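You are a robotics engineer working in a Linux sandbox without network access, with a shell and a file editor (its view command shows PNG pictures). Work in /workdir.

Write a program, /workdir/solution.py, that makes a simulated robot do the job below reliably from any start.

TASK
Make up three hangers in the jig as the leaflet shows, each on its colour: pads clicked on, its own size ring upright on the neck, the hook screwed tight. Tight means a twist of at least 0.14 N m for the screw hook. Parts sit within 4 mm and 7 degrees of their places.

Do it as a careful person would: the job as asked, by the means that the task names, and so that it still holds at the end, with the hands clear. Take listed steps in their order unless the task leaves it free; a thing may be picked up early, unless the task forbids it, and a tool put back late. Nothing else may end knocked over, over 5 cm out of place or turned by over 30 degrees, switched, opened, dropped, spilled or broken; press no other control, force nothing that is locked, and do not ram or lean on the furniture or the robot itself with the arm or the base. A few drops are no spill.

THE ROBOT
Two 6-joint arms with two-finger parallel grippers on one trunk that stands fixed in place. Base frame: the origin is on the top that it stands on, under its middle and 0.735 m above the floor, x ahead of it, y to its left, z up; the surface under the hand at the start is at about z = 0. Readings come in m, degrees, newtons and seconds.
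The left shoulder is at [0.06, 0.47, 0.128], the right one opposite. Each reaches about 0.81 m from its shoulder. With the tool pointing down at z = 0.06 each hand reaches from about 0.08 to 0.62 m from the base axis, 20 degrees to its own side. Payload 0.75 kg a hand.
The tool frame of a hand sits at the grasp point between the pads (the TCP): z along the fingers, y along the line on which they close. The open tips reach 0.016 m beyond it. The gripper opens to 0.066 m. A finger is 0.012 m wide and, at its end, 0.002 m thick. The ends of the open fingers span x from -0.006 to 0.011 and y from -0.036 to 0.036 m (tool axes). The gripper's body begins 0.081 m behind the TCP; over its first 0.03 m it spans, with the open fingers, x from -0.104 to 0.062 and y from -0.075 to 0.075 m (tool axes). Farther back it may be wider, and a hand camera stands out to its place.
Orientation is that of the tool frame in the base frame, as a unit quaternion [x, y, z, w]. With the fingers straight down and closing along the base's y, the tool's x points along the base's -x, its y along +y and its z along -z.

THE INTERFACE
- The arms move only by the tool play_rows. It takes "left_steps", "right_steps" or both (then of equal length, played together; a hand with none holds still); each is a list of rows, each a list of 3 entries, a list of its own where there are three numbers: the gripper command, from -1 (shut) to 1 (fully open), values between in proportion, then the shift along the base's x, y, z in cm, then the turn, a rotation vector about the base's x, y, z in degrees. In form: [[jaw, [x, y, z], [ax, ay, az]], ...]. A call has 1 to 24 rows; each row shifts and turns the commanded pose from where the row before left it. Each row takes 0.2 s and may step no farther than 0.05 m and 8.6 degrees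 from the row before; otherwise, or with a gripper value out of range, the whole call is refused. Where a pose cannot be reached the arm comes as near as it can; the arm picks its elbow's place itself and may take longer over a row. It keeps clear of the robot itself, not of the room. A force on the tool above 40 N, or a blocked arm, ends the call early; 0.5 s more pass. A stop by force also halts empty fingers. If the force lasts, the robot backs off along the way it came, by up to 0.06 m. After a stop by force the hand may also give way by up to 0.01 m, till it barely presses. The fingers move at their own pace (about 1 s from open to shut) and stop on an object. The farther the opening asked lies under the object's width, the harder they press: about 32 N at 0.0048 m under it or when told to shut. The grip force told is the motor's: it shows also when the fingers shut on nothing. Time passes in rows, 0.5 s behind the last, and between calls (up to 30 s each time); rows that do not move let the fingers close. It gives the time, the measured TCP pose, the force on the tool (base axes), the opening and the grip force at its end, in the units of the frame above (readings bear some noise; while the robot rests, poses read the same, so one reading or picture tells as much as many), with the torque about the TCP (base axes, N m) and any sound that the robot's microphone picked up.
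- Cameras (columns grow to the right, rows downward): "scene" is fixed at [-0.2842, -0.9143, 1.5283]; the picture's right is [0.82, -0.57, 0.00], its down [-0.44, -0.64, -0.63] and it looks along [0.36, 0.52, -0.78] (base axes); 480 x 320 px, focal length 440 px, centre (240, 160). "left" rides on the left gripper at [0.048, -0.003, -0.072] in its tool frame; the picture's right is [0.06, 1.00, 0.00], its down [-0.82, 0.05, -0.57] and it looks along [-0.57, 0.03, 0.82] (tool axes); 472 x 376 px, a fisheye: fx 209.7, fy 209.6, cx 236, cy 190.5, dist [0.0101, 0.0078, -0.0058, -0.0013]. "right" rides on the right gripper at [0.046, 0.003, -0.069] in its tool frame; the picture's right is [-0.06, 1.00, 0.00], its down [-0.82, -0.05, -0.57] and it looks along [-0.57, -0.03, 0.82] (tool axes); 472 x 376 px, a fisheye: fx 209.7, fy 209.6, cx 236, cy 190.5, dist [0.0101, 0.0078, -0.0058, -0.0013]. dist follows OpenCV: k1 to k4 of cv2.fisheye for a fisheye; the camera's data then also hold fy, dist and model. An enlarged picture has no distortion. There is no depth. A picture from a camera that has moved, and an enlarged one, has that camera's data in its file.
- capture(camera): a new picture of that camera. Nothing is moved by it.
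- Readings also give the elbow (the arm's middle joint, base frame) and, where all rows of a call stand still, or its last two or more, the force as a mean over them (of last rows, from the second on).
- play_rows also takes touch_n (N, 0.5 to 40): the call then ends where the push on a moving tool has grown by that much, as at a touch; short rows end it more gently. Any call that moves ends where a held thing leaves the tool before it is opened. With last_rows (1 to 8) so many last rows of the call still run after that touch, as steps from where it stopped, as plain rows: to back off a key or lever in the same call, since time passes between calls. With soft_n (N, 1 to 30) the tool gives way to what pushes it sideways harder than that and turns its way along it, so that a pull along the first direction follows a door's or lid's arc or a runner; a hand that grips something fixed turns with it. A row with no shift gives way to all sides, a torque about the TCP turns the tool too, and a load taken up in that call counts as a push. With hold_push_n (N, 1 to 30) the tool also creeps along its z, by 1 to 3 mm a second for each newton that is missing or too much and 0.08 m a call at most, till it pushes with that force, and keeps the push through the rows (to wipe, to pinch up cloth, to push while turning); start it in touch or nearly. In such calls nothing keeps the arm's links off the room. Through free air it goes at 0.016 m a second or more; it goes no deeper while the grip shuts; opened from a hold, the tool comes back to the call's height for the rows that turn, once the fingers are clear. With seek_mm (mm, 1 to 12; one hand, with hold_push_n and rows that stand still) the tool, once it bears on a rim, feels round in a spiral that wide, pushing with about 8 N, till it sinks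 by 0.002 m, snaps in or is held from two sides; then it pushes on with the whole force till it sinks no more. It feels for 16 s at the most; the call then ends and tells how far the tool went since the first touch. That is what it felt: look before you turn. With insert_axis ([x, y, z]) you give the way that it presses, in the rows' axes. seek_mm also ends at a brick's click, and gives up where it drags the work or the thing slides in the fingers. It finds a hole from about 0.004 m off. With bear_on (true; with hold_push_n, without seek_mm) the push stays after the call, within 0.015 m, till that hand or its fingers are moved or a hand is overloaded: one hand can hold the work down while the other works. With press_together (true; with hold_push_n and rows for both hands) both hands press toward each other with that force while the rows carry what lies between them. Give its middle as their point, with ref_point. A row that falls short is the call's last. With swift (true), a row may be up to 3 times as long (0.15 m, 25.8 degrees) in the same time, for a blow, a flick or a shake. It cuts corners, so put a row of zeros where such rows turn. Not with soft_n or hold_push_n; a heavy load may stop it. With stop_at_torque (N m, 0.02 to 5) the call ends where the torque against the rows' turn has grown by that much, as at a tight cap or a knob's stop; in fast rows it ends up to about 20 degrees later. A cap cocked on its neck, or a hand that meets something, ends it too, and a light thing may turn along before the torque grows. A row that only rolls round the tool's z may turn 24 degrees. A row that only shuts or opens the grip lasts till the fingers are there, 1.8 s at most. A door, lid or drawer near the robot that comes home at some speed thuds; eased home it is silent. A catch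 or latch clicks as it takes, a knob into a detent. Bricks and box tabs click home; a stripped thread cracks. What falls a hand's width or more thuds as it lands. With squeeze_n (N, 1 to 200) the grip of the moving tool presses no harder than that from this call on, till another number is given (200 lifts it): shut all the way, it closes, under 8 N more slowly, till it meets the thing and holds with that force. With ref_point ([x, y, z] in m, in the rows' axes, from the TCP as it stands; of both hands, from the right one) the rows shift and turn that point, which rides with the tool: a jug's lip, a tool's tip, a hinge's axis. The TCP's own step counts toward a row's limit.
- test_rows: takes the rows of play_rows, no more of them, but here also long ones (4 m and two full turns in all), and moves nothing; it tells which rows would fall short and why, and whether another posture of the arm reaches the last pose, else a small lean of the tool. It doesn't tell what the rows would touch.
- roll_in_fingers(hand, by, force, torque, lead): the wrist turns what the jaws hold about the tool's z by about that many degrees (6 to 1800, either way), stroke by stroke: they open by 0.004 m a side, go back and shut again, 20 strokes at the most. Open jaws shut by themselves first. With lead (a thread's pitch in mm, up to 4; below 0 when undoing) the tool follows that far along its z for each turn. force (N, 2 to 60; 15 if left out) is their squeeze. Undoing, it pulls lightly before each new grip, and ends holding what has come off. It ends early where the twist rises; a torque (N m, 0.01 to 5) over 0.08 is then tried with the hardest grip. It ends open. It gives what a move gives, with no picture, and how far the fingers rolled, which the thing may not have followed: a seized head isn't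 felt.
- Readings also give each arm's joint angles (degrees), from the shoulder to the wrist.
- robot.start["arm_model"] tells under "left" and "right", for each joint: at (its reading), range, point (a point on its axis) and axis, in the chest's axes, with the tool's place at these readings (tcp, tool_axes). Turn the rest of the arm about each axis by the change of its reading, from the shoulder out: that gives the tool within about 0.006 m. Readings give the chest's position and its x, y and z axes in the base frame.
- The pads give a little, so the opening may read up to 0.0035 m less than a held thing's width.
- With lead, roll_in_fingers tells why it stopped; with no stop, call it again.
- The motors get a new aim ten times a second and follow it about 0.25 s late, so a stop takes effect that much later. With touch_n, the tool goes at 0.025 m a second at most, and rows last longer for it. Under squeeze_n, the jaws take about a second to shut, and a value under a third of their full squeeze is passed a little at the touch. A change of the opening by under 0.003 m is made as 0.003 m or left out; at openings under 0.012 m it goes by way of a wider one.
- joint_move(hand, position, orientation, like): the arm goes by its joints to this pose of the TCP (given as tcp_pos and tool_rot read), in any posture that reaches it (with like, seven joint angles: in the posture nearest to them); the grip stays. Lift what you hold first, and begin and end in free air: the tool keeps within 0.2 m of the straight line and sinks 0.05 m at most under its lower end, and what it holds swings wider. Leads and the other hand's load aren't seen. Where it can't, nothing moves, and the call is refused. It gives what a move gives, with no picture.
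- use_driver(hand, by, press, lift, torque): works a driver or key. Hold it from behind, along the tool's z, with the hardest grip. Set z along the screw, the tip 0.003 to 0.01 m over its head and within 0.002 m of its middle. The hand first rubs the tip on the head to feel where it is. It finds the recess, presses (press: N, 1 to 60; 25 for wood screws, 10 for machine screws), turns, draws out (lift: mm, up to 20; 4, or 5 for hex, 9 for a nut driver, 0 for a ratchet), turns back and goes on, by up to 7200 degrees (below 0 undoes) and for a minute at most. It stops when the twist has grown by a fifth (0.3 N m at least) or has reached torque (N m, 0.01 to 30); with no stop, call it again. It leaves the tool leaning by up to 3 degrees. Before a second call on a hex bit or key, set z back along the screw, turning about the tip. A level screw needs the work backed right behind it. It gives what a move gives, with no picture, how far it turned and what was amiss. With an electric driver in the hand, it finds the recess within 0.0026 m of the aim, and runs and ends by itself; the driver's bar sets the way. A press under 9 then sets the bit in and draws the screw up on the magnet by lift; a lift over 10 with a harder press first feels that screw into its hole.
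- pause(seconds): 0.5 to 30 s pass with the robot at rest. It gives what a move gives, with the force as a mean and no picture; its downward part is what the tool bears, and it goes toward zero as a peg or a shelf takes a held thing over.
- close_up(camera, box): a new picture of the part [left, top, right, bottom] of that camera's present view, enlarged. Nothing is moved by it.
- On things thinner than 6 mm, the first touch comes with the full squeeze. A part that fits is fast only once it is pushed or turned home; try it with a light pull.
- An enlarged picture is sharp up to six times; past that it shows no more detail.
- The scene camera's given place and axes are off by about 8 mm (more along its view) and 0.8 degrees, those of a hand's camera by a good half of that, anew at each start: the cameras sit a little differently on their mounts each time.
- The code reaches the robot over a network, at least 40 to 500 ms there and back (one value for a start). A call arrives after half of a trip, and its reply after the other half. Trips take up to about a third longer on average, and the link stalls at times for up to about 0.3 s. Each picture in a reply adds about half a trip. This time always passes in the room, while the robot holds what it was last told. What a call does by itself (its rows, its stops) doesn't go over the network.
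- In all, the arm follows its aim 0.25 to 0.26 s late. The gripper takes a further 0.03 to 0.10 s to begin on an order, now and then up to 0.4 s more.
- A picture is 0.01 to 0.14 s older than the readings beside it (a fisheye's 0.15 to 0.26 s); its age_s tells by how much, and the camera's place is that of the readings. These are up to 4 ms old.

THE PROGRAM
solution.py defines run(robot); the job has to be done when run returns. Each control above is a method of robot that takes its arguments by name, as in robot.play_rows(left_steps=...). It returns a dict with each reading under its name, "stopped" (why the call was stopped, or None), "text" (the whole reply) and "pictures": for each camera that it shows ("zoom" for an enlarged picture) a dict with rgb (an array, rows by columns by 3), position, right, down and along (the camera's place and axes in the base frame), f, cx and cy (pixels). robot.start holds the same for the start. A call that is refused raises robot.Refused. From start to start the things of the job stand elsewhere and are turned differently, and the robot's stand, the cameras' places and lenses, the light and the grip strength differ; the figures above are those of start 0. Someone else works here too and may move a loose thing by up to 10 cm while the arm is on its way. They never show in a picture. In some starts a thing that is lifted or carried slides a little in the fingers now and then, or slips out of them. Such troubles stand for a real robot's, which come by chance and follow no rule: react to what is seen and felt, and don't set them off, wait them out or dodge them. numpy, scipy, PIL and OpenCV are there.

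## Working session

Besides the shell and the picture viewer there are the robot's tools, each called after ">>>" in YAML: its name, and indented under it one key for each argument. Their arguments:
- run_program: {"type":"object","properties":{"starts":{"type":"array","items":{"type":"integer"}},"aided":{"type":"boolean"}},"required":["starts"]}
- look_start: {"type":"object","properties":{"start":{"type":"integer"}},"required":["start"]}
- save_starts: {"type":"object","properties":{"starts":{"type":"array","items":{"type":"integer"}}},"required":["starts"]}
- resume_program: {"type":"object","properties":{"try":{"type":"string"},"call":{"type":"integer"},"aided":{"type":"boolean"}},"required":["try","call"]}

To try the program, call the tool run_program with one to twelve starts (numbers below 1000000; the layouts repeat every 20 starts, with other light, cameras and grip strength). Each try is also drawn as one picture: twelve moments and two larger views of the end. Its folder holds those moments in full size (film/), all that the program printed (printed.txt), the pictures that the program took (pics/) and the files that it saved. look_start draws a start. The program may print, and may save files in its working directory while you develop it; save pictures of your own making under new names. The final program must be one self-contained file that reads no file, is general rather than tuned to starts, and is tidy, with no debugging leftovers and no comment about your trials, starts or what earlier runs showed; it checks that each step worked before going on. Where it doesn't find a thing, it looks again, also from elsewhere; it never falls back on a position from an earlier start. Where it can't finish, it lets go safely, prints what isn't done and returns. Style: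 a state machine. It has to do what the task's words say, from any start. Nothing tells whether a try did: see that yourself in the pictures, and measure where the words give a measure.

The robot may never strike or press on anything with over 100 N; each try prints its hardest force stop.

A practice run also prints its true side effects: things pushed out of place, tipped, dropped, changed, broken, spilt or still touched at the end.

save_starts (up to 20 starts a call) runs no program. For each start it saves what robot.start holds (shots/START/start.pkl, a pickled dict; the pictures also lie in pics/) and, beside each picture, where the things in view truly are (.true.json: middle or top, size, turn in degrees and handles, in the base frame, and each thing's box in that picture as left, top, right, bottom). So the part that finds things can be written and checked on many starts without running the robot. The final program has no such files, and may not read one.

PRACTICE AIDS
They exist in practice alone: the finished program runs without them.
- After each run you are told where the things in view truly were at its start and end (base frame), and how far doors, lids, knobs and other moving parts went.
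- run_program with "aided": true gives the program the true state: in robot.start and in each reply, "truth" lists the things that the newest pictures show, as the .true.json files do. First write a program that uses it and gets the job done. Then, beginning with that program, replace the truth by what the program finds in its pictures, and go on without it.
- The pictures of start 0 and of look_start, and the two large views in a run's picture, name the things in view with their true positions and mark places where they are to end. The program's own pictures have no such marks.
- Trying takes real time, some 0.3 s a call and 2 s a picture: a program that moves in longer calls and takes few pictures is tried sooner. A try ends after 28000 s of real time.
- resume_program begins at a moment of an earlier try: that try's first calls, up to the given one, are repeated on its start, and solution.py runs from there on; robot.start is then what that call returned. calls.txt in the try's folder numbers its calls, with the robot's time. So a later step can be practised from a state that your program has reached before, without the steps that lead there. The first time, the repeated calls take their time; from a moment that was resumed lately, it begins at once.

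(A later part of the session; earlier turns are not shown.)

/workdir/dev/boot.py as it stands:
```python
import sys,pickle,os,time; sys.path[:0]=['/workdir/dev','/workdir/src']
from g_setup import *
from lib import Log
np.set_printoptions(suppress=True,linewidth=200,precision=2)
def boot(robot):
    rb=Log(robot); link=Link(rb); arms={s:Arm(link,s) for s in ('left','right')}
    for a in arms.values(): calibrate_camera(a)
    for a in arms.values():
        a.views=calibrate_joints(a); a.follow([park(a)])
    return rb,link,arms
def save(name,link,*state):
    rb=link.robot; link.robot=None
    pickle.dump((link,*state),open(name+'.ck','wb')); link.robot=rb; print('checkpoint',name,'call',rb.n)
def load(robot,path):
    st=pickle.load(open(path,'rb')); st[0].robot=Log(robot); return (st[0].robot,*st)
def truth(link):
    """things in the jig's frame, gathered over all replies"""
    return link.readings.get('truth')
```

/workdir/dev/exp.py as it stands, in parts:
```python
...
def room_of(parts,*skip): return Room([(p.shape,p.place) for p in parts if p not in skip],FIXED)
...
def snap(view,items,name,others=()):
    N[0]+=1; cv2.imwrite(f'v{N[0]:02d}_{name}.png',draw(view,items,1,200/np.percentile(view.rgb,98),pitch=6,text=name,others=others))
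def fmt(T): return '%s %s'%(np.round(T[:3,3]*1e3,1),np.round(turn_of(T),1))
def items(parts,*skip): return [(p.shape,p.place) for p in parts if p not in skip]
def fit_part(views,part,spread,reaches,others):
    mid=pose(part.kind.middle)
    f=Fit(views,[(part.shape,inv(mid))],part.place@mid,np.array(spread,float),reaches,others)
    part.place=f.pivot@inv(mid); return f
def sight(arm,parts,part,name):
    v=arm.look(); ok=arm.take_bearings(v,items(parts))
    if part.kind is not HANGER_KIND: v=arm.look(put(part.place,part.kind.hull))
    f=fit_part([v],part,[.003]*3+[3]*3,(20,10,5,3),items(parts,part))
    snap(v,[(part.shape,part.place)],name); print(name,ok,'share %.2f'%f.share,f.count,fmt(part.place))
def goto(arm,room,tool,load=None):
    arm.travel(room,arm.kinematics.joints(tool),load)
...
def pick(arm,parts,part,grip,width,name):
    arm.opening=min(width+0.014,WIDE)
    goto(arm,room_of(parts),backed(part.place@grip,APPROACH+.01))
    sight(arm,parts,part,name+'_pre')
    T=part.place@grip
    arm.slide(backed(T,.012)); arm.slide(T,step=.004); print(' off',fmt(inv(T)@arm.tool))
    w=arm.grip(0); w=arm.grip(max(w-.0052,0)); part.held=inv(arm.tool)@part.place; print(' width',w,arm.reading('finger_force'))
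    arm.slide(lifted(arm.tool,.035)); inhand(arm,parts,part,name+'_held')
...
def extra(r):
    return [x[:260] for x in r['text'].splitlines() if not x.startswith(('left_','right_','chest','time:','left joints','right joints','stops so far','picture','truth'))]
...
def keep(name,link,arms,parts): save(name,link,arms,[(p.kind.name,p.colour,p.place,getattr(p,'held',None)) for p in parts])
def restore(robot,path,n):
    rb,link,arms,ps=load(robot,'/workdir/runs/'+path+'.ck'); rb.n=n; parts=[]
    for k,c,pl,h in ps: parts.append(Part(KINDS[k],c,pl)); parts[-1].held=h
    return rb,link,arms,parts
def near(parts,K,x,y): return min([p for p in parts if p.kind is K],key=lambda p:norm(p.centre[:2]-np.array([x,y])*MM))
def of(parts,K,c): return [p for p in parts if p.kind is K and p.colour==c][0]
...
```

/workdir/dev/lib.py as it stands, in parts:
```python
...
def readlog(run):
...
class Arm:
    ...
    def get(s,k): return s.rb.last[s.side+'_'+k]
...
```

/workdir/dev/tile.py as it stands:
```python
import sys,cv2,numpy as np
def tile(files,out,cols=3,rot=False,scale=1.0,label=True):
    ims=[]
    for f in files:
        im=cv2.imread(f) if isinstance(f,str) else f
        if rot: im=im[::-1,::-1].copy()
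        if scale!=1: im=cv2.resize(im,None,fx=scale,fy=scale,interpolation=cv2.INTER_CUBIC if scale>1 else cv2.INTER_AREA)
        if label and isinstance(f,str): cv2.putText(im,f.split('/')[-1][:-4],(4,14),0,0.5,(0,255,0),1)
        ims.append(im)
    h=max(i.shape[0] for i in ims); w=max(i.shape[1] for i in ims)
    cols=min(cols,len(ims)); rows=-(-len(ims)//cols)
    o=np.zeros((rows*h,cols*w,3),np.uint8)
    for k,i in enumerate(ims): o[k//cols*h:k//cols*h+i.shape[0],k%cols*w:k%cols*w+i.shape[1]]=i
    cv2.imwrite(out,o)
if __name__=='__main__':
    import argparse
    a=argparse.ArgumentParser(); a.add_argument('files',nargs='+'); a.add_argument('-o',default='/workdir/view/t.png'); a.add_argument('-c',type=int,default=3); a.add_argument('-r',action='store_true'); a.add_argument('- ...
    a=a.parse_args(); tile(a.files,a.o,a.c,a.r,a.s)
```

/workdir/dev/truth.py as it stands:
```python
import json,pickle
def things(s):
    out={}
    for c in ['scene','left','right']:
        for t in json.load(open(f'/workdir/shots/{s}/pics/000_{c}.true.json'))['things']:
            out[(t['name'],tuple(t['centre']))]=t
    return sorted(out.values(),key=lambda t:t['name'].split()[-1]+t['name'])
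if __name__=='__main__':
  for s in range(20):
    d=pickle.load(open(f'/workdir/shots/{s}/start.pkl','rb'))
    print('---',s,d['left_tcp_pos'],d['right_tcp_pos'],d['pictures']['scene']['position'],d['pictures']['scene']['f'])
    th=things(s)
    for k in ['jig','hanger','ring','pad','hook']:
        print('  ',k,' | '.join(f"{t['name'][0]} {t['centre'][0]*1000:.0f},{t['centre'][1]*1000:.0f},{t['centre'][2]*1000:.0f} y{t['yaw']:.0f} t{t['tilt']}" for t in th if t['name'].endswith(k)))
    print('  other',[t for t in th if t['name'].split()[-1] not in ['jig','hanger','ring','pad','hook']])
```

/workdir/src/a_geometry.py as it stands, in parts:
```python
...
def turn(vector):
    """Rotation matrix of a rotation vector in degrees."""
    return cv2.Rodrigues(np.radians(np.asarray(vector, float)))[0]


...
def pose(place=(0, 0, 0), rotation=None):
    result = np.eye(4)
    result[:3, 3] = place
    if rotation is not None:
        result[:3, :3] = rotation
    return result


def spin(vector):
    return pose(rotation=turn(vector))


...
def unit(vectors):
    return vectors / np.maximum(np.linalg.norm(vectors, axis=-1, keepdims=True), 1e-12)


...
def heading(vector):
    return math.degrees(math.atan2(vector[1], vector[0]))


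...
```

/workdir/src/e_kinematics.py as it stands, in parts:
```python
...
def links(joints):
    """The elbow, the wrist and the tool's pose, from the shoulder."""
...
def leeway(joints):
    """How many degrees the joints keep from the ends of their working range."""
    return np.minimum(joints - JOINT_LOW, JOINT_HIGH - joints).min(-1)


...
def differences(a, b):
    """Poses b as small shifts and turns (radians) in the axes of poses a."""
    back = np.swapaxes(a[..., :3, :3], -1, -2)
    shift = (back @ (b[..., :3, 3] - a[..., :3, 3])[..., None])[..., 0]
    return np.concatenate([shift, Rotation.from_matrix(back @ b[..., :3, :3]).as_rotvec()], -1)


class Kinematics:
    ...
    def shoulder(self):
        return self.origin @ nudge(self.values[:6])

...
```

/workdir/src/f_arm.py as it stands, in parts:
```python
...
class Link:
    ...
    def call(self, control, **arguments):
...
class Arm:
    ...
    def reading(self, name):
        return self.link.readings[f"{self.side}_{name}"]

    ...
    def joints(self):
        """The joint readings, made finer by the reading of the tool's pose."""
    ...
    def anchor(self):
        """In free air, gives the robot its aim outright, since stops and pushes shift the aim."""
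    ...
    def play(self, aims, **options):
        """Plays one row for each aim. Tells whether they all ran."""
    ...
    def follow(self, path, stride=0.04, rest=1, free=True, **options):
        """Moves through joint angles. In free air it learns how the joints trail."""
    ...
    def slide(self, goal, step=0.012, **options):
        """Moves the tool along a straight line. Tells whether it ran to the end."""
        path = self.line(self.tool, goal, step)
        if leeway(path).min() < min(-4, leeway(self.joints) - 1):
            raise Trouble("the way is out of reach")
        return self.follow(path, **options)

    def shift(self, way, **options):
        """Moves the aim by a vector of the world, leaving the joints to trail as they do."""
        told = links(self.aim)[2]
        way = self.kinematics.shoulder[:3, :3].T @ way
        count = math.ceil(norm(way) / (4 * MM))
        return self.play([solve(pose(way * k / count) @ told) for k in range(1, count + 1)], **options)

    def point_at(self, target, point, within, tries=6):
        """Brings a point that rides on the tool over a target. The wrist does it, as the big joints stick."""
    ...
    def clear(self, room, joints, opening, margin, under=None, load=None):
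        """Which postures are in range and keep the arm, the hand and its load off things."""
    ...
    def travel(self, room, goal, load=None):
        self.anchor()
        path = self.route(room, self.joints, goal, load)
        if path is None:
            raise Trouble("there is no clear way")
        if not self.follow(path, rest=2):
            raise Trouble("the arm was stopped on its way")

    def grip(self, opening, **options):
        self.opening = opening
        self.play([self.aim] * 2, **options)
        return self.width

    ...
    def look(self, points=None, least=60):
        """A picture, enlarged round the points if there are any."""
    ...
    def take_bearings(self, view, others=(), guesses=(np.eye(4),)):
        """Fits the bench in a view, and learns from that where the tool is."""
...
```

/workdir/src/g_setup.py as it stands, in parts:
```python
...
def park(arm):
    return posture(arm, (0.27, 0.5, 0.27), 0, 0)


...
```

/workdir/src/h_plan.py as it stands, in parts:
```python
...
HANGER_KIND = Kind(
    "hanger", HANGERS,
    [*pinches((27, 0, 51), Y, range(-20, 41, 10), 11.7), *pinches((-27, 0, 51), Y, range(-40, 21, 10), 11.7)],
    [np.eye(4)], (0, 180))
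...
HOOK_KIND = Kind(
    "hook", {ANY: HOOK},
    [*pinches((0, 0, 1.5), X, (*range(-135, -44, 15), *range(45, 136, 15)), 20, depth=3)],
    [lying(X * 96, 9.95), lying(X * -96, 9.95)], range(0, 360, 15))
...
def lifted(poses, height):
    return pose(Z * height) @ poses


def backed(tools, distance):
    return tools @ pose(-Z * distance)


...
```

```bash
cd /workdir; cat runs/018_start15/printed.txt | cut -c1-150 | head -46
```

```text
[-20.  43.  27.   0. 110. -60.]
  come   t159.1 [-0.15  0.56  0.15 -0.2   0.22 -0.1 ] [558.9 290.8 207. ] [-9.8, 4.2, -3.6] [-0.1, -0.13, -0.01]
  still  t159.9 [-0.15  0.62  0.02 -0.2   0.31 -0.1 ] [558.9 290.8 207.1] [-9.4, 4.0, -4.9] [-0.09, -0.13, 0.01]
  still  t160.7 [-0.15  0.66 -0.05 -0.19  0.32 -0.02] [559.  290.8 207. ] [0.2, -0.6, 1.1] [0.0, 0.1, -0.02]
  still  t161.5 [-0.15  0.67 -0.04 -0.19  0.32 -0.02] [559.  290.8 206.9] [-0.9, 0.7, 1.1] [-0.02, 0.11, -0.01]
  still  t162.3 [-0.15  0.68 -0.04 -0.19  0.32 -0.02] [559.  290.8 206.8] [-0.2, -0.3, 0.8] [-0.01, 0.05, -0.03]
  pause  t163.9 [-0.14  0.67  0.04 -0.18  0.3  -0.02] [559.  290.9 206.5] [-0.7, -0.5, 0.9] [-0.05, 0.08, -0.03]
  pause  t165.5 [-0.12  0.69  0.06 -0.2   0.31 -0.02] [559.  291.1 206.1] [-1.0, 0.1, 1.0] [0.0, 0.06, -0.03]
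  shut   t166.7 [-0.12  0.67  0.06 -0.2   0.33 -0.02] [558.8 291.1 206.4] [-8.9, 3.5, -4.1] [-0.04, -0.18, 0.03]
  open   t168.3 [-0.12  0.74 -0.03 -0.28  0.36 -0.02] [558.8 290.9 206.2] [0.6, -0.2, 1.1] [0.02, 0.1, 0.03]
  roll   t169.5 [-0.12  0.89 -0.33 -0.09  0.63 -0.41] [558.9 291.5 206.2] [-7.6, 2.4, -3.1] [-0.02, -0.18, 0.04]
  roll   t170.8 [-0.14  1.54 -1.68 -0.12  1.38 -0.42] [559.4 291.  206.9] [-7.5, 1.2, -1.7] [-0.03, -0.1, 0.03]
  roll   t172.1 [-0.13  1.72  0.38  0.08  0.11 -0.22] [560.6 291.4 195. ] [11.7, -5.1, 3.5] [0.01, 0.15, 0.03]
  pause  t174.7 [-0.13  1.63  0.84  0.09 -0.17 -0.22] [560.6 291.4 193.7] [12.2, -3.6, 3.1] [0.02, 0.19, 0.01]
[-20.  38.  35.   0. 107. -60.]
  come   t180.1 [ 0.05  1.17 -1.02 -0.22  0.84 -0.04] [548.  291.8 214.4] [-9.3, 4.1, -4.5] [-0.09, -0.14, -0.04]
  still  t180.9 [ 0.05  1.17 -1.02 -0.22  0.84 -0.07] [548.  291.7 214.3] [-5.9, 3.0, -1.5] [-0.08, -0.06, 0.01]
  still  t181.7 [ 0.05  1.18 -1.02 -0.22  0.83 -0.07] [548.1 291.7 214.3] [-5.6, 3.1, -2.4] [-0.08, -0.02, -0.05]
  still  t182.5 [ 0.05  1.21 -1.05 -0.22  0.84 -0.07] [548.1 291.7 214.2] [-5.9, 2.6, -1.9] [-0.06, -0.02, -0.05]
  still  t183.3 [ 0.02  1.25 -1.11 -0.2   0.88 -0.05] [548.1 291.6 214.2] [-5.7, 2.1, -1.2] [-0.07, 0.0, -0.02]
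  pause  t184.8 [ 0.02  1.25 -1.11 -0.2   0.88 -0.05] [548.1 291.6 214.1] [-5.6, 2.4, -1.6] [-0.05, -0.04, 0.01]
  pause  t186.4 [ 0.01  1.27 -1.11 -0.2   0.87 -0.05] [548.2 291.5 214. ] [-4.2, 1.5, -2.3] [-0.09, -0.02, -0.02]
  shut   t188.0 [ 0.01  1.29 -0.89 -0.1   0.77 -0.04] [548.2 291.8 212.6] [-4.6, 1.6, -2.0] [0.0, -0.12, 0.01]
  open   t189.6 [-0.02  1.35 -0.62 -0.22  0.47 -0.06] [548.5 290.9 210.8] [4.1, -1.4, 2.5] [0.1, 0.17, 0.0]
  roll   t190.8 [-0.03  1.27 -0.89 -0.12  0.86 -0.45] [547.6 291.5 212.7] [-2.3, 0.1, -0.3] [0.05, -0.02, 0.03]
  roll   t192.2 [-0.03  1.33 -1.21 -0.03  1.08 -0.06] [547.7 291.8 213.9] [-6.9, 1.7, -2.1] [0.04, -0.1, 0.02]
  roll   t193.4 [-0.03  1.34 -1.2  -0.04  1.09 -0.37] [547.6 291.7 213.8] [2.5, -0.8, 2.6] [0.11, 0.14, 0.02]
  pause  t196.0 [-0.03  1.36 -1.13 -0.04  1.04 -0.26] [547.8 291.7 213.2] [1.3, -0.4, 1.9] [0.09, 0.05, 0.05]
[-20.  33.  45.   0. 102. -60.]
  come   t201.4 [ 0.27  0.72 -0.21 -0.21  0.35 -0.15] [535.9 298.4 209.3] [-8.6, 2.9, -4.2] [-0.06, -0.17, 0.03]
  still  t202.2 [ 0.26  0.72 -0.22 -0.21  0.34 -0.16] [536.  298.3 209.3] [-8.6, 3.2, -3.2] [-0.08, -0.16, 0.02]
  still  t203.0 [ 0.26  0.75 -0.28 -0.21  0.37 -0.16] [536.  298.3 209.3] [-8.3, 3.9, -5.1] [-0.08, -0.1, 0.03]
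  still  t203.8 [ 0.25  0.78 -0.31 -0.21  0.38 -0.16] [536.  298.2 209.3] [-7.6, 2.5, -2.9] [-0.07, -0.15, -0.01]
  still  t204.6 [ 0.26  0.78 -0.32 -0.21  0.37 -0.16] [536.1 298.2 209.3] [-7.5, 3.1, -3.2] [-0.07, -0.12, -0.04]
  pause  t206.2 [ 0.25  0.81 -0.38 -0.22  0.39 -0.16] [536.1 298.1 209.3] [-6.5, 2.7, -3.1] [-0.07, -0.13, 0.0]
  pause  t207.7 [ 0.25  0.83 -0.42 -0.21  0.44 -0.16] [536.2 298.1 209.3] [-5.7, 3.6, -2.5] [-0.05, -0.13, -0.01]
  shut   t209.3 [ 0.19  0.84 -0.41 -0.13  0.44  0.02] [536.1 297.9 209.2] [-5.4, 2.5, -2.4] [-0.01, -0.08, 0.0]
  open   t210.9 [ 0.17  0.9  -0.5  -0.14  0.48  0.04] [536.1 297.7 209.2] [-5.4, 2.4, -1.7] [0.01, -0.08, 0.03]
  roll   t212.1 [ 0.19  0.91 -0.51 -0.22  0.46 -0.17] [536.2 297.5 209.1] [-6.2, 2.5, -0.9] [0.02, -0.1, 0.0]
  roll   t213.3 [ 0.12  0.91 -0.27 -0.14  0.4  -0.18] [535.6 297.3 207.9] [-2.1, -0.1, 0.1] [0.02, -0.09, 0.02]
  roll   t214.5 [ 0.07  0.92 -0.27 -0.03  0.41 -0.27] [535.6 297.3 207.8] [1.4, -0.3, 0.3] [0.1, -0.03, 0.02]
  pause  t217.1 [ 0.06  0.91 -0.19 -0.03  0.38 -0.26] [535.5 297.2 207.5] [0.4, 0.5, 0.3] [0.05, -0.03, 0.03]
[-20.  25.  60.   0.  95. -60.]
  come   t222.5 [ 0.05 -0.2   0.63 -0.23 -0.15  0.17] [509.5 305.9 206.5] [0.5, 0.1, 2.0] [0.01, 0.2, -0.05]
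  still  t223.3 [ 0.05 -0.21  0.69 -0.23 -0.18  0.17] [509.5 305.9 206.3] [-0.5, 0.1, 2.8] [0.0, 0.17, 0.0]
  still  t224.1 [ 0.05 -0.16  0.68 -0.23 -0.17  0.17] [509.5 305.9 206. ] [-0.5, 0.2, 2.6] [-0.02, 0.18, 0.0]
```

```bash
cd /workdir/dev; cat > t23.py <<'EOF'
from vis import *
from f_arm import *
import sys
l=readlog((int(sys.argv[1]),15)); s=sys.argv[2]
class K: pass
link=K(); link.readings=dict(l[0][2]); 
A=Arm.__new__(Arm); A.link=link; A.side=s; A.signs=np.array([-1, 1, 1, -1, 1, -1]) if s == "left" else np.ones(6)
for i,(name,kw,r,tag,t) in list(enumerate(l))[1:int(sys.argv[3])]:
    if 'time' not in r: continue
    link.readings=r; q=A.joints; T=links(q)[2]
    J=differences(T,links(q+np.eye(6)*.01)[2])/np.radians(.01)
    W=np.r_[T[:3,:3].T@A.reading('ft_force'),T[:3,:3].T@A.reading('wrist_torque')]
    print(i,name[:5],len(kw.get(s+'_steps',[])),r['time'],q,-(J@W),round(T[2,3]*1e3+128,1))
EOF
python3 t23.py 18 left 30; python3 t23.py 17 left 22
```

```text
1 play_ 11 158.1 [-20.25  39.49  26.18  -0.1  110.47 -60.2 ] [ 0.11 -1.29 -2.05  0.03 -1.95 -0.02] 246.0
2 play_ 2 159.1 [-19.72  43.19  27.19  -0.1  109.99 -59.58] [-0.33 -0.91 -1.91 -0.07 -1.96 -0.01] 207.0
3 play_ 1 159.9 [-19.72  43.26  27.06  -0.1  110.08 -59.58] [-0.32 -1.64 -2.23 -0.08 -1.88  0.01] 207.0
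4 play_ 1 160.7 [-19.72  43.3   26.99  -0.09 110.09 -59.5 ] [ 0.28  0.46  0.25  0.13 -0.02 -0.02] 207.0
5 play_ 1 161.5 [-19.72  43.3   27.    -0.09 110.09 -59.5 ] [-0.18  0.57  0.11 -0.01 -0.31 -0.01] 206.9
6 play_ 1 162.3 [-19.72  43.31  27.    -0.09 110.09 -59.5 ] [ 0.22  0.39  0.17  0.1  -0.06 -0.03] 206.8
7 pause 0 163.9 [-19.72  43.3   27.08  -0.08 110.08 -59.5 ] [ 0.4   0.46  0.15  0.21 -0.16 -0.03] 206.5
8 pause 0 165.5 [-19.69  43.33  27.1   -0.1  110.08 -59.5 ] [ 0.16  0.55  0.13  0.08 -0.25 -0.03] 206.1
9 play_ 2 166.7 [-19.7  43.3  27.1  -0.1 110.1 -59.5] [-0.18 -1.24 -1.92 -0.09 -1.72  0.03] 206.4
10 play_ 2 168.3 [-19.69  43.37  27.01  -0.18 110.13 -59.5 ] [-0.04  0.43  0.27  0.    0.02  0.03] 206.2
11 play_ 3 169.5 [-19.69  43.53  26.71   0.01 110.4  -14.89] [ 0.12 -0.84 -1.47  0.   -1.41  0.04] 206.2
12 play_ 3 170.8 [-19.71  44.17  25.36  -0.02 111.15  30.1 ] [ 0.71 -0.21 -1.08  0.25 -1.38  0.03] 206.9
13 play_ 3 172.1 [-19.7   44.36  27.42   0.18 109.88  75.3 ] [0.43 0.86 2.18 0.19 2.38 0.03] 195.1
14 pause 0 174.7 [-19.7   44.26  27.88   0.19 109.6   75.3 ] [-0.39  0.63  2.05 -0.1   2.33  0.01] 193.7
15 play_ 18 178.9 [-19.79  34.67  34.92  -0.2  107.05 -60.  ] [-0.27  0.66  2.66 -0.07  2.79 -0.06] 246.1
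16 play_ 3 180.1 [-20.02  38.7   33.99  -0.1  107.59 -60.2 ] [-0.3  -1.3  -2.24 -0.08 -1.86 -0.04] 214.4
17 play_ 1 180.9 [-20.03  38.71  34.    -0.1  107.58 -60.22] [-0.42 -0.13 -1.07 -0.1  -1.23  0.01] 214.3
18 play_ 1 181.7 [-20.02  38.72  33.99  -0.1  107.57 -60.22] [-0.47 -0.66 -1.34 -0.11 -1.21 -0.05] 214.3
19 play_ 1 182.5 [-20.02  38.75  33.96  -0.1  107.58 -60.22] [-0.17 -0.39 -1.21 -0.02 -1.24 -0.05] 214.2
20 play_ 1 183.3 [-20.05  38.78  33.9   -0.08 107.62 -60.2 ] [ 0.01 -0.08 -0.99  0.07 -1.19 -0.02] 214.1
21 pause 0 184.8 [-20.05  38.79  33.9   -0.08 107.62 -60.2 ] [-0.18 -0.25 -1.07 -0.03 -1.16  0.01] 214.1
22 pause 0 186.4 [-20.06  38.8   33.9   -0.08 107.61 -60.2 ] [ 0.04 -0.76 -1.1   0.09 -0.84 -0.02] 214.0
23 play_ 2 188.0 [-20.06  38.83  34.12   0.02 107.51 -60.2 ] [ 0.03 -0.51 -1.   -0.03 -0.86  0.01] 212.6
24 play_ 2 189.6 [-20.1   38.88  34.39  -0.1  107.21 -60.21] [-0.05  0.75  1.01 -0.05  0.67  0.  ] 210.8
25 play_ 3 190.8 [-20.1   38.81  34.12  -0.   107.6  -15.61] [ 0.33  0.03 -0.33  0.07 -0.44  0.03] 212.8
26 play_ 3 192.2 [-20.1   38.87  33.8    0.09 107.82  29.78] [ 0.38 -0.4  -1.3   0.07 -1.33  0.02] 213.9
27 play_ 3 193.4 [-20.11  38.87  33.81   0.08 107.83  74.47] [-0.08  0.96  0.86 -0.08  0.35  0.02] 213.8
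28 pause 0 196.0 [-20.1   38.9   33.88   0.08 107.78  74.59] [-0.09  0.79  0.61 -0.09  0.19  0.05] 213.2
29 play_ 18 200.2 [-19.78  29.58  44.8   -0.16 102.42 -60.12] [-0.32  0.18  2.25 -0.17  2.23 -0.02] 240.9
1 play_ 0 260.3 [  7.82 -28.89 108.     0.34  99.58   7.51] [ 0.07 -0.15 -0.2   0.08  0.04 -0.01] 276.4
2 play_ 0 264.7 [  7.82 -28.89 108.     0.34  99.58   7.51] [ 0.   -0.02 -0.13 -0.03 -0.06 -0.01] 276.4
3 play_ 21 269.6 [-64.1   45.65  17.08  -2.1  116.61 -79.3 ] [ 0.51 -0.1  -0.6   0.13 -0.92  0.  ] 233.0
6 play_ 7 271.9 [-63.48  44.41  26.09  -2.49 109.78 -81.  ] [-0.2   0.91  2.24 -0.07  2.48 -0.02] 201.2
7 play_ 1 272.7 [-63.5   44.    26.59  -2.69 109.79 -80.99] [-0.46 -0.87 -0.45 -0.23  0.07 -0.02] 202.6
8 play_ 1 273.6 [-63.51  43.51  27.72  -3.3  109.22 -81.5 ] [-0.16 -0.05  1.25 -0.1   1.77  0.01] 201.7
9 play_ 1 274.4 [-63.51  43.46  27.77  -3.3  109.18 -81.5 ] [ 0.16 -1.01 -0.52  0.01  0.04  0.01] 202.0
10 play_ 1 275.4 [-63.5   43.48  26.77  -3.3  109.46 -81.42] [-0.28  0.24  1.44 -0.05  1.82  0.01] 206.7
11 play_ 1 276.2 [-63.48  43.46  27.77  -3.1  108.9  -81.32] [-0.27  0.61  2.06 -0.02  2.39  0.03] 201.9
12 play_ 2 277.8 [-63.46  42.73  26.32  -2.78 109.6  -81.31] [ 0.09  4.97  3.58  0.16  1.3  -0.  ] 215.8
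14 play_ 3 279.4 [-63.43  42.45  26.86  -2.8  109.39 -36.52] [-0.05 -0.35 -1.34 -0.07 -1.59  0.  ] 215.7
15 play_ 3 280.6 [-63.36  43.08  25.68  -2.9  110.08   8.39] [-0.    4.98  3.33  0.15  0.98  0.01] 215.7
16 play_ 3 281.7 [-63.39  43.08  25.71  -2.8  110.11  53.28] [ 0.01 -0.69 -1.18  0.03 -1.15 -0.  ] 215.5
17 play_ 3 283.1 [-63.39  43.02  25.82  -2.92 110.11  98.28] [ 0.44  0.04 -0.73  0.19 -1.09  0.01] 215.5
18 play_ 2 284.9 [-63.38  43.95  24.17  -2.81 111.09  98.67] [ 0.22  0.33 -0.16  0.05 -0.53  0.01] 215.0
19 play_ 23 290.1 [-63.39  43.94  25.22  -2.7  110.5  -81.39] [ 0.12 -0.6  -1.06 -0.04 -1.04 -0.03] 210.0
21 play_ 3 291.5 [-63.57  43.97  25.4   -2.48 110.32 -93.11] [0.   0.02 0.51 0.08 0.74 0.01] 208.7
```

```bash
cd /workdir; cat > solution.py <<'EOF'
import sys; sys.path.insert(0,'/workdir/dev')
from exp import *
def jm(A,aim):
    told=links(aim)[2]; A.aim=np.array(aim,float)
    return A.link.call("joint_move", hand=A.side, position=(told[:3, 3] + SHOULDERS[A.side]).tolist(),orientation=Rotation.from_matrix(told[:3, :3]).as_quat().tolist(),like=np.insert(A.aim * A.signs, 2, 0).tolist())
def run(robot):
    rb,link,arms,parts=restore(robot,'012_start15/hangers',110); L,R=arms['left'],arms['right']
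    A=L; A.anchor(); E=np.eye(6)
    def show(tag):
        print('  %-6s t%.1f'%(tag,link.readings['time']),(A.joints-A.aim).round(2),np.array(A.reading('tcp_pos'))*1e3,A.reading('ft_force'))
    for q2,q3 in ((43,27),(33,45)):
        q=np.array([-20,q2,q3,0,180-q2-q3,-60.])
        A.follow([q-E[1]*4]); jm(A,q); print(q); show('come')
        for k in range(2): jm(A,A.aim); show('same')
        for k in range(4): jm(A,A.aim+E[4]*.2); show('q5+')
        for k in range(4): jm(A,A.aim-E[4]*.2); show('q5-')
        for k in range(4): jm(A,A.aim+E[1]*.15); show('q2+')
        A.grip(0); show('shut'); A.grip(.05); show('open')
        for k in range(3): jm(A,A.aim+E[5]*45); show('roll')
        jm(A,A.aim-E[5]*180); show('back')
    print(extra(link.readings))
EOF
```

```text
(no output)
```

>>> resume_program:
  try: "012_start15"
  call: 110

```text
start 15: the program ran to its end; ended at 205 s after 44 calls; force stops 0; side effects: none; picture: runs/019_start15/film.png
truly, at the start (base frame, m): yellow hanger middle [0.37, 0.267, 0.055], turned 0.0 degrees; yellow size ring middle [0.544, -0.257, 0.014], turned -134.0 degrees; red hanger middle [0.37, 0.329, 0.055], turned 0.0 degrees; red size ring middle [0.511, -0.064, 0.019], turned -35.0 degrees; blue hanger middle [0.316, 0.175, 0.055], turned -6.0 degrees; blue size ring middle [0.355, -0.457, 0.008], turned -109.0 degrees; screw hook middle [0.254, -0.324, 0.018], turned -75.0 degrees; shoulder pad middle [0.255, -0.22, 0.022], turned -90.0 degrees; shoulder pad middle [0.211, -0.104, 0.022], turned 104.0 degrees; screw hook middle [0.485, -0.293, 0.056], turned -55.0 degrees; shoulder pad middle [0.195, -0.282, 0.017], turned -123.0 degrees; shoulder pad middle [0.45, -0.374, 0.022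], turned 89.0 degrees; screw hook middle [0.322, -0.21, 0.018], turned 146.0 degrees; shoulder pad middle [0.25, -0.417, 0.022], turned 76.0 degrees; shoulder pad middle [0.365, -0.366, 0.022], turned -15.0 degrees; hanger jig middle [0.37, -0.01, 0.027], turned -90.0 degrees
truly, at the end (base frame, m): yellow hanger middle [0.29, -0.01, 0.075], turned -90.0 degrees; red hanger middle [0.37, -0.011, 0.075], turned 90.0 degrees; red size ring middle [0.511, -0.064, 0.019], turned -35.0 degrees; blue hanger middle [0.451, -0.009, 0.075], turned 90.0 degrees; blue size ring middle [0.355, -0.457, 0.008], turned -109.0 degrees; screw hook middle [0.254, -0.324, 0.018], turned -75.0 degrees; shoulder pad middle [0.255, -0.22, 0.022], turned -90.0 degrees; shoulder pad middle [0.211, -0.104, 0.022], turned 104.0 degrees; screw hook middle [0.485, -0.293, 0.056], turned -55.0 degrees; shoulder pad middle [0.195, -0.282, 0.017], turned -123.0 degrees; shoulder pad middle [0.45, -0.374, 0.022], turned 89.0 degrees; screw hook middle [0.322, -0.21, 0.018], turned 146.0 degrees; shoulder pad middle [0.25, -0.417, 0.022], turned 76.0 degrees; shoulder pad middle [0.365, -0.366, 0.022], turned -15.0 degrees; yellow rain smock middle [0.401, -0.685, 0.034], its own corners (two of the hem, then the upper outer ends) [[0.368, -0.694, 0.006], [0.352, -0.71, 0.007], [0.397, -0.795, 0.005], [0.321, -0.595, 0.005]], the middle of its top edge [0.539, -0.72, 0.005], 25% lying open; hanger leaflet middle [0.663, 0.001, 0.133], turned -90.0 degrees
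1.6 [-0.02  0.87 -0.12 -0.2   0.39  0.01] [558.5 287.7 196.7] [2.3, -0.9, 2.4]
  open   t173.2 [-0.01  0.85 -0.19 -0.09  0.57 -0.01] [558.2 288.2 197.2] [-10.1, 3.3, -3.6]
  roll   t174.6 [-0.04  1.33  1.29 -0.11 -0.63 -0.21] [560.  287.2 185.4] [11.3, -4.4, 3.3]
  roll   t175.9 [-0.02  1.22  0.01  0.01  0.2   0.01] [559.6 288.  192.8] [6.5, -2.5, 2.1]
  roll   t177.3 [-0.03  1.31  0.9  -0.02 -0.41 -0.13] [560.  287.6 187.5] [9.3, -3.2, 3.1]
  back   t180.4 [-0.04  1.12  0.12 -0.03  0.21  0.09] [559.1 287.8 193.2] [-6.6, 2.9, -2.7]
[-20.  33.  45.   0. 102. -60.]
  come   t183.3 [ 0.02  0.02  0.63 -0.08 -0.17  0.29] [535.3 296.9 206.5] [-0.9, 1.0, 1.9]
  same   t184.1 [ 0.01  0.13  0.62 -0.1  -0.18  0.29] [535.5 296.7 205.5] [-1.6, -0.1, 2.0]
  same   t184.9 [ 0.02  0.18  0.6  -0.1  -0.18  0.29] [535.6 296.7 205.3] [-1.4, 0.7, 1.9]
  q5+    t185.7 [ 0.02  0.29  0.61 -0.11 -0.29  0.  ] [535.4 296.8 204.2] [-5.7, 1.9, -2.4]
  q5+    t186.5 [ 0.02  0.33  0.59 -0.09 -0.44  0.  ] [535.4 296.8 203.9] [-4.5, 1.0, -1.3]
  q5+    t187.3 [ 0.01  0.34  0.59 -0.09 -0.53  0.  ] [535.1 296.9 203.8] [-0.7, 0.1, -0.4]
  q5+    t188.1 [ 0.03  0.72  0.21 -0.09  0.19 -0.03] [533.4 297.6 202.4] [-8.1, 3.9, -3.1]
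  q5-    t188.8 [ 0.02  0.76  0.18 -0.09  0.39 -0.03] [533.5 297.5 202.3] [-9.0, 3.7, -3.9]
  q5-    t189.7 [ 0.04  0.79  0.39  0.01  0.09 -0.02] [534.9 297.6 200.9] [-0.7, 0.6, -0.1]
  q5-    t190.4 [ 0.04  0.79  0.39  0.01  0.29 -0.02] [534.9 297.6 200.9] [-2.5, 1.9, -0.5]
  q5-    t191.3 [ 0.05  0.79  0.4  -0.09  0.4  -0.02] [535.  297.3 200.9] [-5.4, 2.9, -3.2]
  q2+    t192.1 [ 0.05  0.65  0.38 -0.09  0.38 -0.02] [535.2 297.2 200.9] [-4.8, 1.9, -1.6]
  q2+    t192.8 [ 0.03  0.5   0.38 -0.08 -0.02  0.01] [536.5 296.6 200.8] [0.5, -0.4, 2.3]
  q2+    t193.6 [ 0.03  0.4   0.4  -0.08  0.03  0.01] [536.2 296.7 200.4] [-5.5, 1.2, -1.1]
  q2+    t194.4 [ 0.04  0.43  0.37 -0.08  0.05 -0.02] [536.7 296.6 198.9] [-2.5, 1.3, -0.5]
  shut   t196.0 [ 0.03  0.44  0.37 -0.09  0.03  0.01] [536.7 296.5 198.7] [-0.8, 0.7, -0.2]
  open   t197.6 [ 0.05  0.48  0.38 -0.17 -0.01  0.01] [536.7 296.4 198.4] [-1.5, 0.2, 0.5]
  roll   t199.0 [ 0.03  0.48  0.39  0.01  0.   -0.11] [536.7 296.8 198.3] [-0.6, 1.1, 1.0]
  roll   t200.3 [ 0.03  0.49  0.4  -0.02 -0.01 -0.22] [536.7 296.7 198.1] [-0.6, -0.7, 1.5]
  roll   t201.7 [ 0.03  0.5   0.41 -0.02  0.01 -0.12] [536.6 296.7 198. ] [-5.6, 2.4, -1.9]
  back   t204.8 [ 0.05  0.54  0.4   0.03 -0.01  0.3 ] [537.1 297.  197.7] [-4.2, 1.2, -1.1]
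[]
```

```bash
cd /workdir; cat runs/019_start15/printed.txt | cut -c1-150 | head -30
```

```text
[-20.  43.  27.   0. 110. -60.]
  come   t159.0 [-0.09  0.19  0.29 -0.1   0.1  -0.  ] [557.2 287.8 206.6] [0.9, 0.2, 2.8]
  same   t159.8 [-0.08  0.44  0.43 -0.09  0.01  0.  ] [557.5 287.8 203.4] [-5.4, 2.4, -0.6]
  same   t160.6 [-0.07  0.45  0.43 -0.09  0.    0.  ] [557.6 287.9 203.3] [-5.5, 2.4, -2.0]
  q5+    t161.4 [-0.09  0.51  0.99 -0.11 -0.53 -0.  ] [557.8 287.5 200.1] [4.3, -1.0, 3.2]
  q5+    t162.2 [-0.1   0.52  0.99 -0.11 -0.53 -0.  ] [557.2 287.7 200. ] [2.2, -1.7, 0.7]
  q5+    t163.0 [-0.08  0.51  1.   -0.18 -0.52 -0.  ] [556.4 288.  200.1] [2.5, -1.8, 1.7]
  q5+    t163.8 [-0.07  0.49  1.08 -0.19 -0.52 -0.  ] [555.6 288.3 199.9] [-8.4, 3.6, -5.2]
  q5-    t164.6 [-0.07  0.48  1.08 -0.19 -0.32 -0.  ] [555.6 288.3 200. ] [-7.6, 2.3, -4.1]
  q5-    t165.4 [-0.07  0.88 -0.21 -0.18  0.5  -0.  ] [556.2 288.1 202.7] [-10.4, 3.6, -4.1]
  q5-    t166.2 [-0.08  1.23  1.01  0.01 -0.42 -0.01] [558.4 287.9 193.3] [9.7, -4.3, 3.0]
  q5-    t167.0 [-0.07  1.09  0.41  0.02  0.02 -0.01] [558.5 288.  197.6] [-6.2, 1.9, -3.9]
  q2+    t167.8 [-0.06  1.01  0.58  0.   -0.21 -0.01] [559.  287.8 196.1] [8.0, -2.1, 2.4]
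  q2+    t168.6 [-0.05  0.91  1.8  -0.08 -0.81  0.01] [558.9 287.7 189.6] [-0.7, 0.6, -2.5]
  q2+    t169.4 [-0.08  0.74  0.8  -0.09 -0.29  0.  ] [558.8 287.4 194.7] [1.9, -1.2, 0.6]
  q2+    t170.2 [-0.05  0.8  -0.16 -0.09  0.46  0.01] [558.2 287.9 197.5] [-9.7, 3.7, -3.0]
  shut   t171.6 [-0.02  0.87 -0.12 -0.2   0.39  0.01] [558.5 287.7 196.7] [2.3, -0.9, 2.4]
  open   t173.2 [-0.01  0.85 -0.19 -0.09  0.57 -0.01] [558.2 288.2 197.2] [-10.1, 3.3, -3.6]
  roll   t174.6 [-0.04  1.33  1.29 -0.11 -0.63 -0.21] [560.  287.2 185.4] [11.3, -4.4, 3.3]
  roll   t175.9 [-0.02  1.22  0.01  0.01  0.2   0.01] [559.6 288.  192.8] [6.5, -2.5, 2.1]
  roll   t177.3 [-0.03  1.31  0.9  -0.02 -0.41 -0.13] [560.  287.6 187.5] [9.3, -3.2, 3.1]
  back   t180.4 [-0.04  1.12  0.12 -0.03  0.21  0.09] [559.1 287.8 193.2] [-6.6, 2.9, -2.7]
[-20.  33.  45.   0. 102. -60.]
  come   t183.3 [ 0.02  0.02  0.63 -0.08 -0.17  0.29] [535.3 296.9 206.5] [-0.9, 1.0, 1.9]
  same   t184.1 [ 0.01  0.13  0.62 -0.1  -0.18  0.29] [535.5 296.7 205.5] [-1.6, -0.1, 2.0]
  same   t184.9 [ 0.02  0.18  0.6  -0.1  -0.18  0.29] [535.6 296.7 205.3] [-1.4, 0.7, 1.9]
  q5+    t185.7 [ 0.02  0.29  0.61 -0.11 -0.29  0.  ] [535.4 296.8 204.2] [-5.7, 1.9, -2.4]
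  q5+    t186.5 [ 0.02  0.33  0.59 -0.09 -0.44  0.  ] [535.4 296.8 203.9] [-4.5, 1.0, -1.3]
  q5+    t187.3 [ 0.01  0.34  0.59 -0.09 -0.53  0.  ] [535.1 296.9 203.8] [-0.7, 0.1, -0.4]
  q5+    t188.1 [ 0.03  0.72  0.21 -0.09  0.19 -0.03] [533.4 297.6 202.4] [-8.1, 3.9, -3.1]
```

```bash
cd /workdir; cat >> dev/exp.py <<'EOF'
E6=np.eye(6)
def crown(A,p,depth=.008,q3=55):
    """postures with the slot of the fingers over the top of the loop"""
    top=put(p.place,Z*(LOOP_AT+LOOP_RADIUS)*MM); out=unit((top-A.kinematics.shoulder[:3,3])*[1,1,0])
    for lean in range(0,45,2):
        z=turn(np.cross(out,Z)*lean)@-Z; res=[]
        for s in (1,-1):
            y=unit(np.cross(z,s*p.place[:3,0])); Rm=np.column_stack([np.cross(y,z),y,z])
            T=pose(top-Rm@(Z*(.016-depth)),Rm); res.append((A.kinematics.joints(T),T))
        if res[0][0][2]>q3: break
    j,T=min(res,key=lambda r:r[0][5]); return T,j,lean
EOF
cat > solution.py <<'EOF'
import sys; sys.path.insert(0,'/workdir/dev')
from exp import *
def run(robot):
    rb,link,arms,parts=restore(robot,'013_start15/stands',199); L,R=arms['left'],arms['right']
    p=near(parts,HOOK_KIND,-80,0); h=of(parts,HANGER_KIND,YELLOW)
    R.anchor(); R.slide(lifted(backed(R.tool,.03),.03)); R.travel(room_of(parts),park(R))
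    A=L
    T,j,lean=crown(A,p); print(j,lean)
    A.opening=.05
    goto(A,room_of(parts),lifted(T,.03))
    v=A.look(); print(A.take_bearings(v,items(parts)))
    def see(name):
        v=A.look(put(p.place,p.kind.hull)); f=fit_part([v],p,[.0003,.0003,.002,1,1,10],(14,7,3),items(parts,p))
        snap(v,[(p.shape,p.place)],name); print(name,'share %.2f'%f.share,fmt(p.place),'yaw %.1f'%heading(p.place[:3,0]))
    for stroke in range(4):
        T,j,lean=crown(A,p); A.anchor(); A.slide(T,step=.005); A.point_at(put(T,Z*.008),Z*.008,.0008)
        print('stroke',stroke,A.joints,fmt(inv(T)@A.tool))
        A.grip(0.005)
        for k in range(4):
            A.play([A.aim+E6[5]*15*n for n in (1,2,3)])
            print('   ',A.joints[5].round(1),(A.aim-A.joints).round(2),A.reading('ft_force'),A.reading('wrist_torque'),A.width,A.reading('finger_force'),extra(link.readings))
        A.grip(.06); p.place=p.place@spin(Z*-170)
        A.follow([A.joints-E6[5]*90]); see('after%d'%stroke); A.follow([A.joints-E6[5]*80])
    keep('turned',link,arms,parts)
EOF
```

```text
(no output)
```

>>> resume_program:
  try: "013_start15"
  call: 199

```text
start 15: the program ran to its end; ended at 346 s after 57 calls; force stops 0; side effects: none; picture: runs/020_start15/film.png
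truly, at the start (base frame, m): yellow hanger middle [0.37, 0.267, 0.055], turned 0.0 degrees; yellow size ring middle [0.544, -0.257, 0.014], turned -134.0 degrees; red hanger middle [0.37, 0.329, 0.055], turned 0.0 degrees; red size ring middle [0.511, -0.064, 0.019], turned -35.0 degrees; blue hanger middle [0.316, 0.175, 0.055], turned -6.0 degrees; blue size ring middle [0.355, -0.457, 0.008], turned -109.0 degrees; screw hook middle [0.254, -0.324, 0.018], turned -75.0 degrees; shoulder pad middle [0.255, -0.22, 0.022], turned -90.0 degrees; shoulder pad middle [0.211, -0.104, 0.022], turned 104.0 degrees; screw hook middle [0.485, -0.293, 0.056], turned -55.0 degrees; shoulder pad middle [0.195, -0.282, 0.017], turned -123.0 degrees; shoulder pad middle [0.45, -0.374, 0.022], turned 89.0 degrees; screw hook middle [0.322, -0.21, 0.018], turned 146.0 degrees; shoulder pad middle [0.25, -0.417, 0.022], turned 76.0 degrees; shoulder pad middle [0.365, -0.366, 0.022], turned -15.0 degrees; hanger jig middle [0.37, -0.01, 0.027], turned -90.0 degrees
truly, at the end (base frame, m): yellow hanger middle [0.29, -0.011, 0.075], turned -90.0 degrees; yellow size ring middle [0.544, -0.257, 0.014], turned -134.0 degrees; red hanger middle [0.37, -0.01, 0.075], turned 90.0 degrees; red size ring middle [0.417, 0.127, 0.043], turned 4.0 degrees; blue hanger middle [0.451, -0.009, 0.075], turned 90.0 degrees; blue size ring middle [0.355, -0.457, 0.008], turned -109.0 degrees; screw hook middle [0.254, -0.324, 0.018], turned -75.0 degrees; shoulder pad middle [0.255, -0.22, 0.022], turned -90.0 degrees; shoulder pad middle [0.211, -0.104, 0.022], turned 104.0 degrees; screw hook middle [0.29, -0.011, 0.154], turned -143.0 degrees; shoulder pad middle [0.195, -0.282, 0.017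], turned -123.0 degrees; shoulder pad middle [0.45, -0.374, 0.022], turned 89.0 degrees; screw hook middle [0.322, -0.21, 0.018], turned 146.0 degrees; shoulder pad middle [0.25, -0.417, 0.022], turned 76.0 degrees; shoulder pad middle [0.365, -0.366, 0.022], turned -15.0 degrees; hanger jig middle [0.37, -0.01, 0.027], turned -90.0 degrees
[-63.82  26.8   57.13  -2.3   83.42 -79.59] 12
True
stroke 0 [-63.87  27.13  57.7   -2.19  82.98 -79.9 ] [0.2 1.1 6. ] [-0.5 -0.  -0.3]
    -35.2 [ 0.02 -1.57 -0.15  0.03 -0.47  0.48] [-1.0, 2.4, -3.3] [-0.14, -0.11, 0.02] 0.0051 1.5 []
    9.9 [ 0.02 -1.53 -0.04  0.13 -0.52  0.37] [-0.7, 1.6, -3.5] [-0.17, -0.07, 0.07] 0.0053 2.4 []
    54.7 [ 0.   -1.51  0.04 -0.07 -0.54  0.56] [-2.4, 3.3, -0.5] [-0.17, -0.07, 0.04] 0.0053 2.0 []
    99.6 [-0.   -1.5   0.26 -0.07 -0.83  0.67] [0.4, -0.2, -1.5] [0.09, 0.06, 0.01] 0.0051 1.4 []
after0 share 0.41 [-80.1   0.9 124.1] [  -0.3    0.3 -156.2] yaw -156.2
stroke 1 [-63.48  26.83  57.5   -2.99  82.98 -86.2 ] [ 0.1 -0.2  1.2] [ 0.1  0.6 -0.5]
    -41.7 [ 0.05 -1.56 -0.07  0.1  -0.38  0.58] [1.5, -4.9, 1.1] [0.15, 0.13, 0.04] 0.0055 2.6 []
    3.5 [ 0.03 -1.53  0.29  0.14 -0.65  0.37] [-1.9, 2.8, -3.1] [-0.02, -0.08, 0.04] 0.0055 2.6 []
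    48.2 [ 0.02 -1.54  0.37  0.03 -0.66  0.67] [1.9, -4.0, 0.9] [0.12, 0.08, 0.07] 0.0055 2.8 []
    93.5 [ 0.01 -1.49  0.15  0.03 -0.65  0.38] [0.1, -1.2, -2.9] [-0.08, -0.01, 0.05] 0.0055 2.6 []
after1 share 0.48 [-80.1   1.  124.1] [ 0.1 -0.1 30.4] yaw 30.4
stroke 2 [-63.77  26.61  56.43  -2.18  83.92 -92.62] [-0.2 -1.6 -6.4] [ 0.4 -0.1 -0.1]
    -47.8 [ 0.15 -1.01 -0.27 -0.06 -0.06  0.22] [2.2, -4.6, 2.0] [0.23, 0.06, -0.02] 0.0059 0.1 []
    -3.2 [ 0.16 -1.   -0.3   0.04 -0.3   0.62] [-0.9, 0.5, -2.2] [-0.17, -0.03, 0.04] 0.0059 0.1 []
    41.8 [ 0.1  -0.96 -0.32  0.07 -0.29  0.61] [1.2, -2.4, 0.2] [0.11, 0.05, -0.01] 0.0059 0.1 []
    87.1 [ 0.01 -0.96 -0.06  0.17 -0.63  0.31] [-2.2, 4.0, -2.2] [-0.14, -0.09, 0.0] 0.0059 0.0 []
after2 share 0.08 [-79.5   1.  124.6] [   0.5   -0.3 -144.2] yaw -144.2
stroke 3 [-63.7   27.04  58.44  -2.59  82.92 -98.01] [-0.   3.4  8.6] [-1.1  0.  -0.4]
    -52.6 [-0.02 -0.65 -0.64  0.08  0.12  0.18] [1.5, -3.4, 0.9] [0.01, 0.03, 0.04] 0.0055 2.6 []
    -7.7 [ 0.   -0.65 -0.55  0.   -0.1   0.  ] [0.5, 1.8, -0.2] [-0.08, 0.07, 0.02] 0.0046 1.6 ['stopped in row 3 (left hand): the held thing left the tool; the commanded pose is now the measured one']
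    37.0 [-0.48 -0.56 -0.54 -0.08 -0.39  0.29] [-0.5, 2.3, 1.2] [0.17, 0.09, 0.02] 0.0051 1.5 []
    81.5 [ 0.15 -0.56 -0.58  0.01 -0.22  0.78] [-2.0, 3.3, -0.2] [-0.07, 0.04, 0.04] 0.0057 3.7 []
after3 share 0.41 [-80.   -0.4 123.9] [ 0.   0.1 37.1] yaw 37.1
checkpoint turned call 256
```

```bash
cd /workdir; python3 dev/tile.py runs/020_start15/v0* -c 4 -s 0.7
```

```text
(no output)
```

View /workdir/view/t.png

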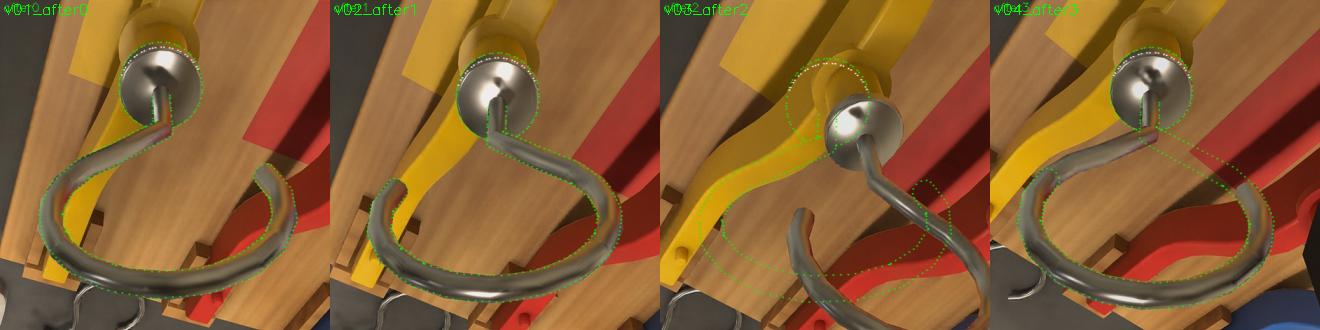

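```bash
cd /workdir; cat >> dev/exp.py <<'EOF'
def lower(A,target,point,tol=.0015,within=.0008):
    for k in range(6):
        e=put(A.tool,point)[2]-target[2]
        if e<tol: break
        A.shift(-Z*e*(.7 if k==0 else 1))
    A.point_at(target,point,within,3)
def watch(A,parts,spot,dist=.11,elev=(5,15,25),az=range(-180,180,15)):
    room=room_of(parts); best=None
    for e in elev:
        for a in az:
            d=turn(Z*a)@turn(Y*e)@X; x=unit(np.cross(d,Z))
            for s in (1,-1):
                cam=pose(spot-d*dist,np.column_stack([s*x,np.cross(d,s*x),d]))@spin(X*-20); T=cam@inv(A.mount); j=A.kinematics.joints(T)
                if leeway(j)>5 and A.clear(room,j,WIDE,.01):
                    c=e-leeway(j)*.3
                    if best is None or c<best[0]: best=(c,j,e,a,s)
    return best
EOF
cat > solution.py <<'EOF'
import sys; sys.path.insert(0,'/workdir/dev')
from exp import *
def run(robot):
    rb,link,arms,parts=restore(robot,'013_start15/stands',199); L,R=arms['left'],arms['right']
    p=near(parts,HOOK_KIND,-80,0); h=of(parts,HANGER_KIND,YELLOW)
    R.anchor(); R.slide(lifted(backed(R.tool,.03),.03))
    spot=p.place[:3,3].copy(); b=watch(R,parts,spot,.21,az=range(30,150,10)); print(b); R.opening=WIDE; R.travel(room_of(parts),b[1])
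    def see(name):
        v=R.look(spot+np.array([[0,0,.012],[0,0,-.02]]),50); snap(v,[],name)
        v=R.look(put(p.place,p.kind.hull)); f=fit_part([v],p,[.001,.001,.002,1,1,15],(20,10,5,3),items(parts,p))
        snap(v,[(p.shape,p.place)],name+'w'); print(name,'share %.2f'%f.share,fmt(p.place),'yaw %.1f'%heading(p.place[:3,0]))
    see('first')
    A=L
    T,j,lean=crown(A,p,.012); print(j,lean)
    A.opening=.06
    goto(A,room_of(parts),lifted(T,.03))
    v=A.look(); print(A.take_bearings(v,items(parts)))
    pt=Z*.004; top=put(T,pt)
    A.slide(lifted(T,.008),step=.005); lower(A,top,pt)
    for stroke in range(6):
        print('stroke',stroke,A.joints,(put(A.tool,pt)-top)*1e3)
        A.grip(0.004)
        for k in range(2):
            A.play([A.aim+E6[5]*15*n for n in range(1,7)])
            print('   ',A.joints[5].round(1),(A.aim-A.joints).round(2),A.reading('ft_force'),A.reading('wrist_torque'),A.width,A.reading('finger_force'),extra(link.readings))
        A.grip(.06); p.place=p.place@spin(Z*-180); see('after%d'%stroke)
        A.play([A.aim-E6[5]*20*n for n in range(1,10)]); A.point_at(top,pt,.001,3)
    keep('turned',link,arms,parts)
EOF
```

```text
(no output)
```

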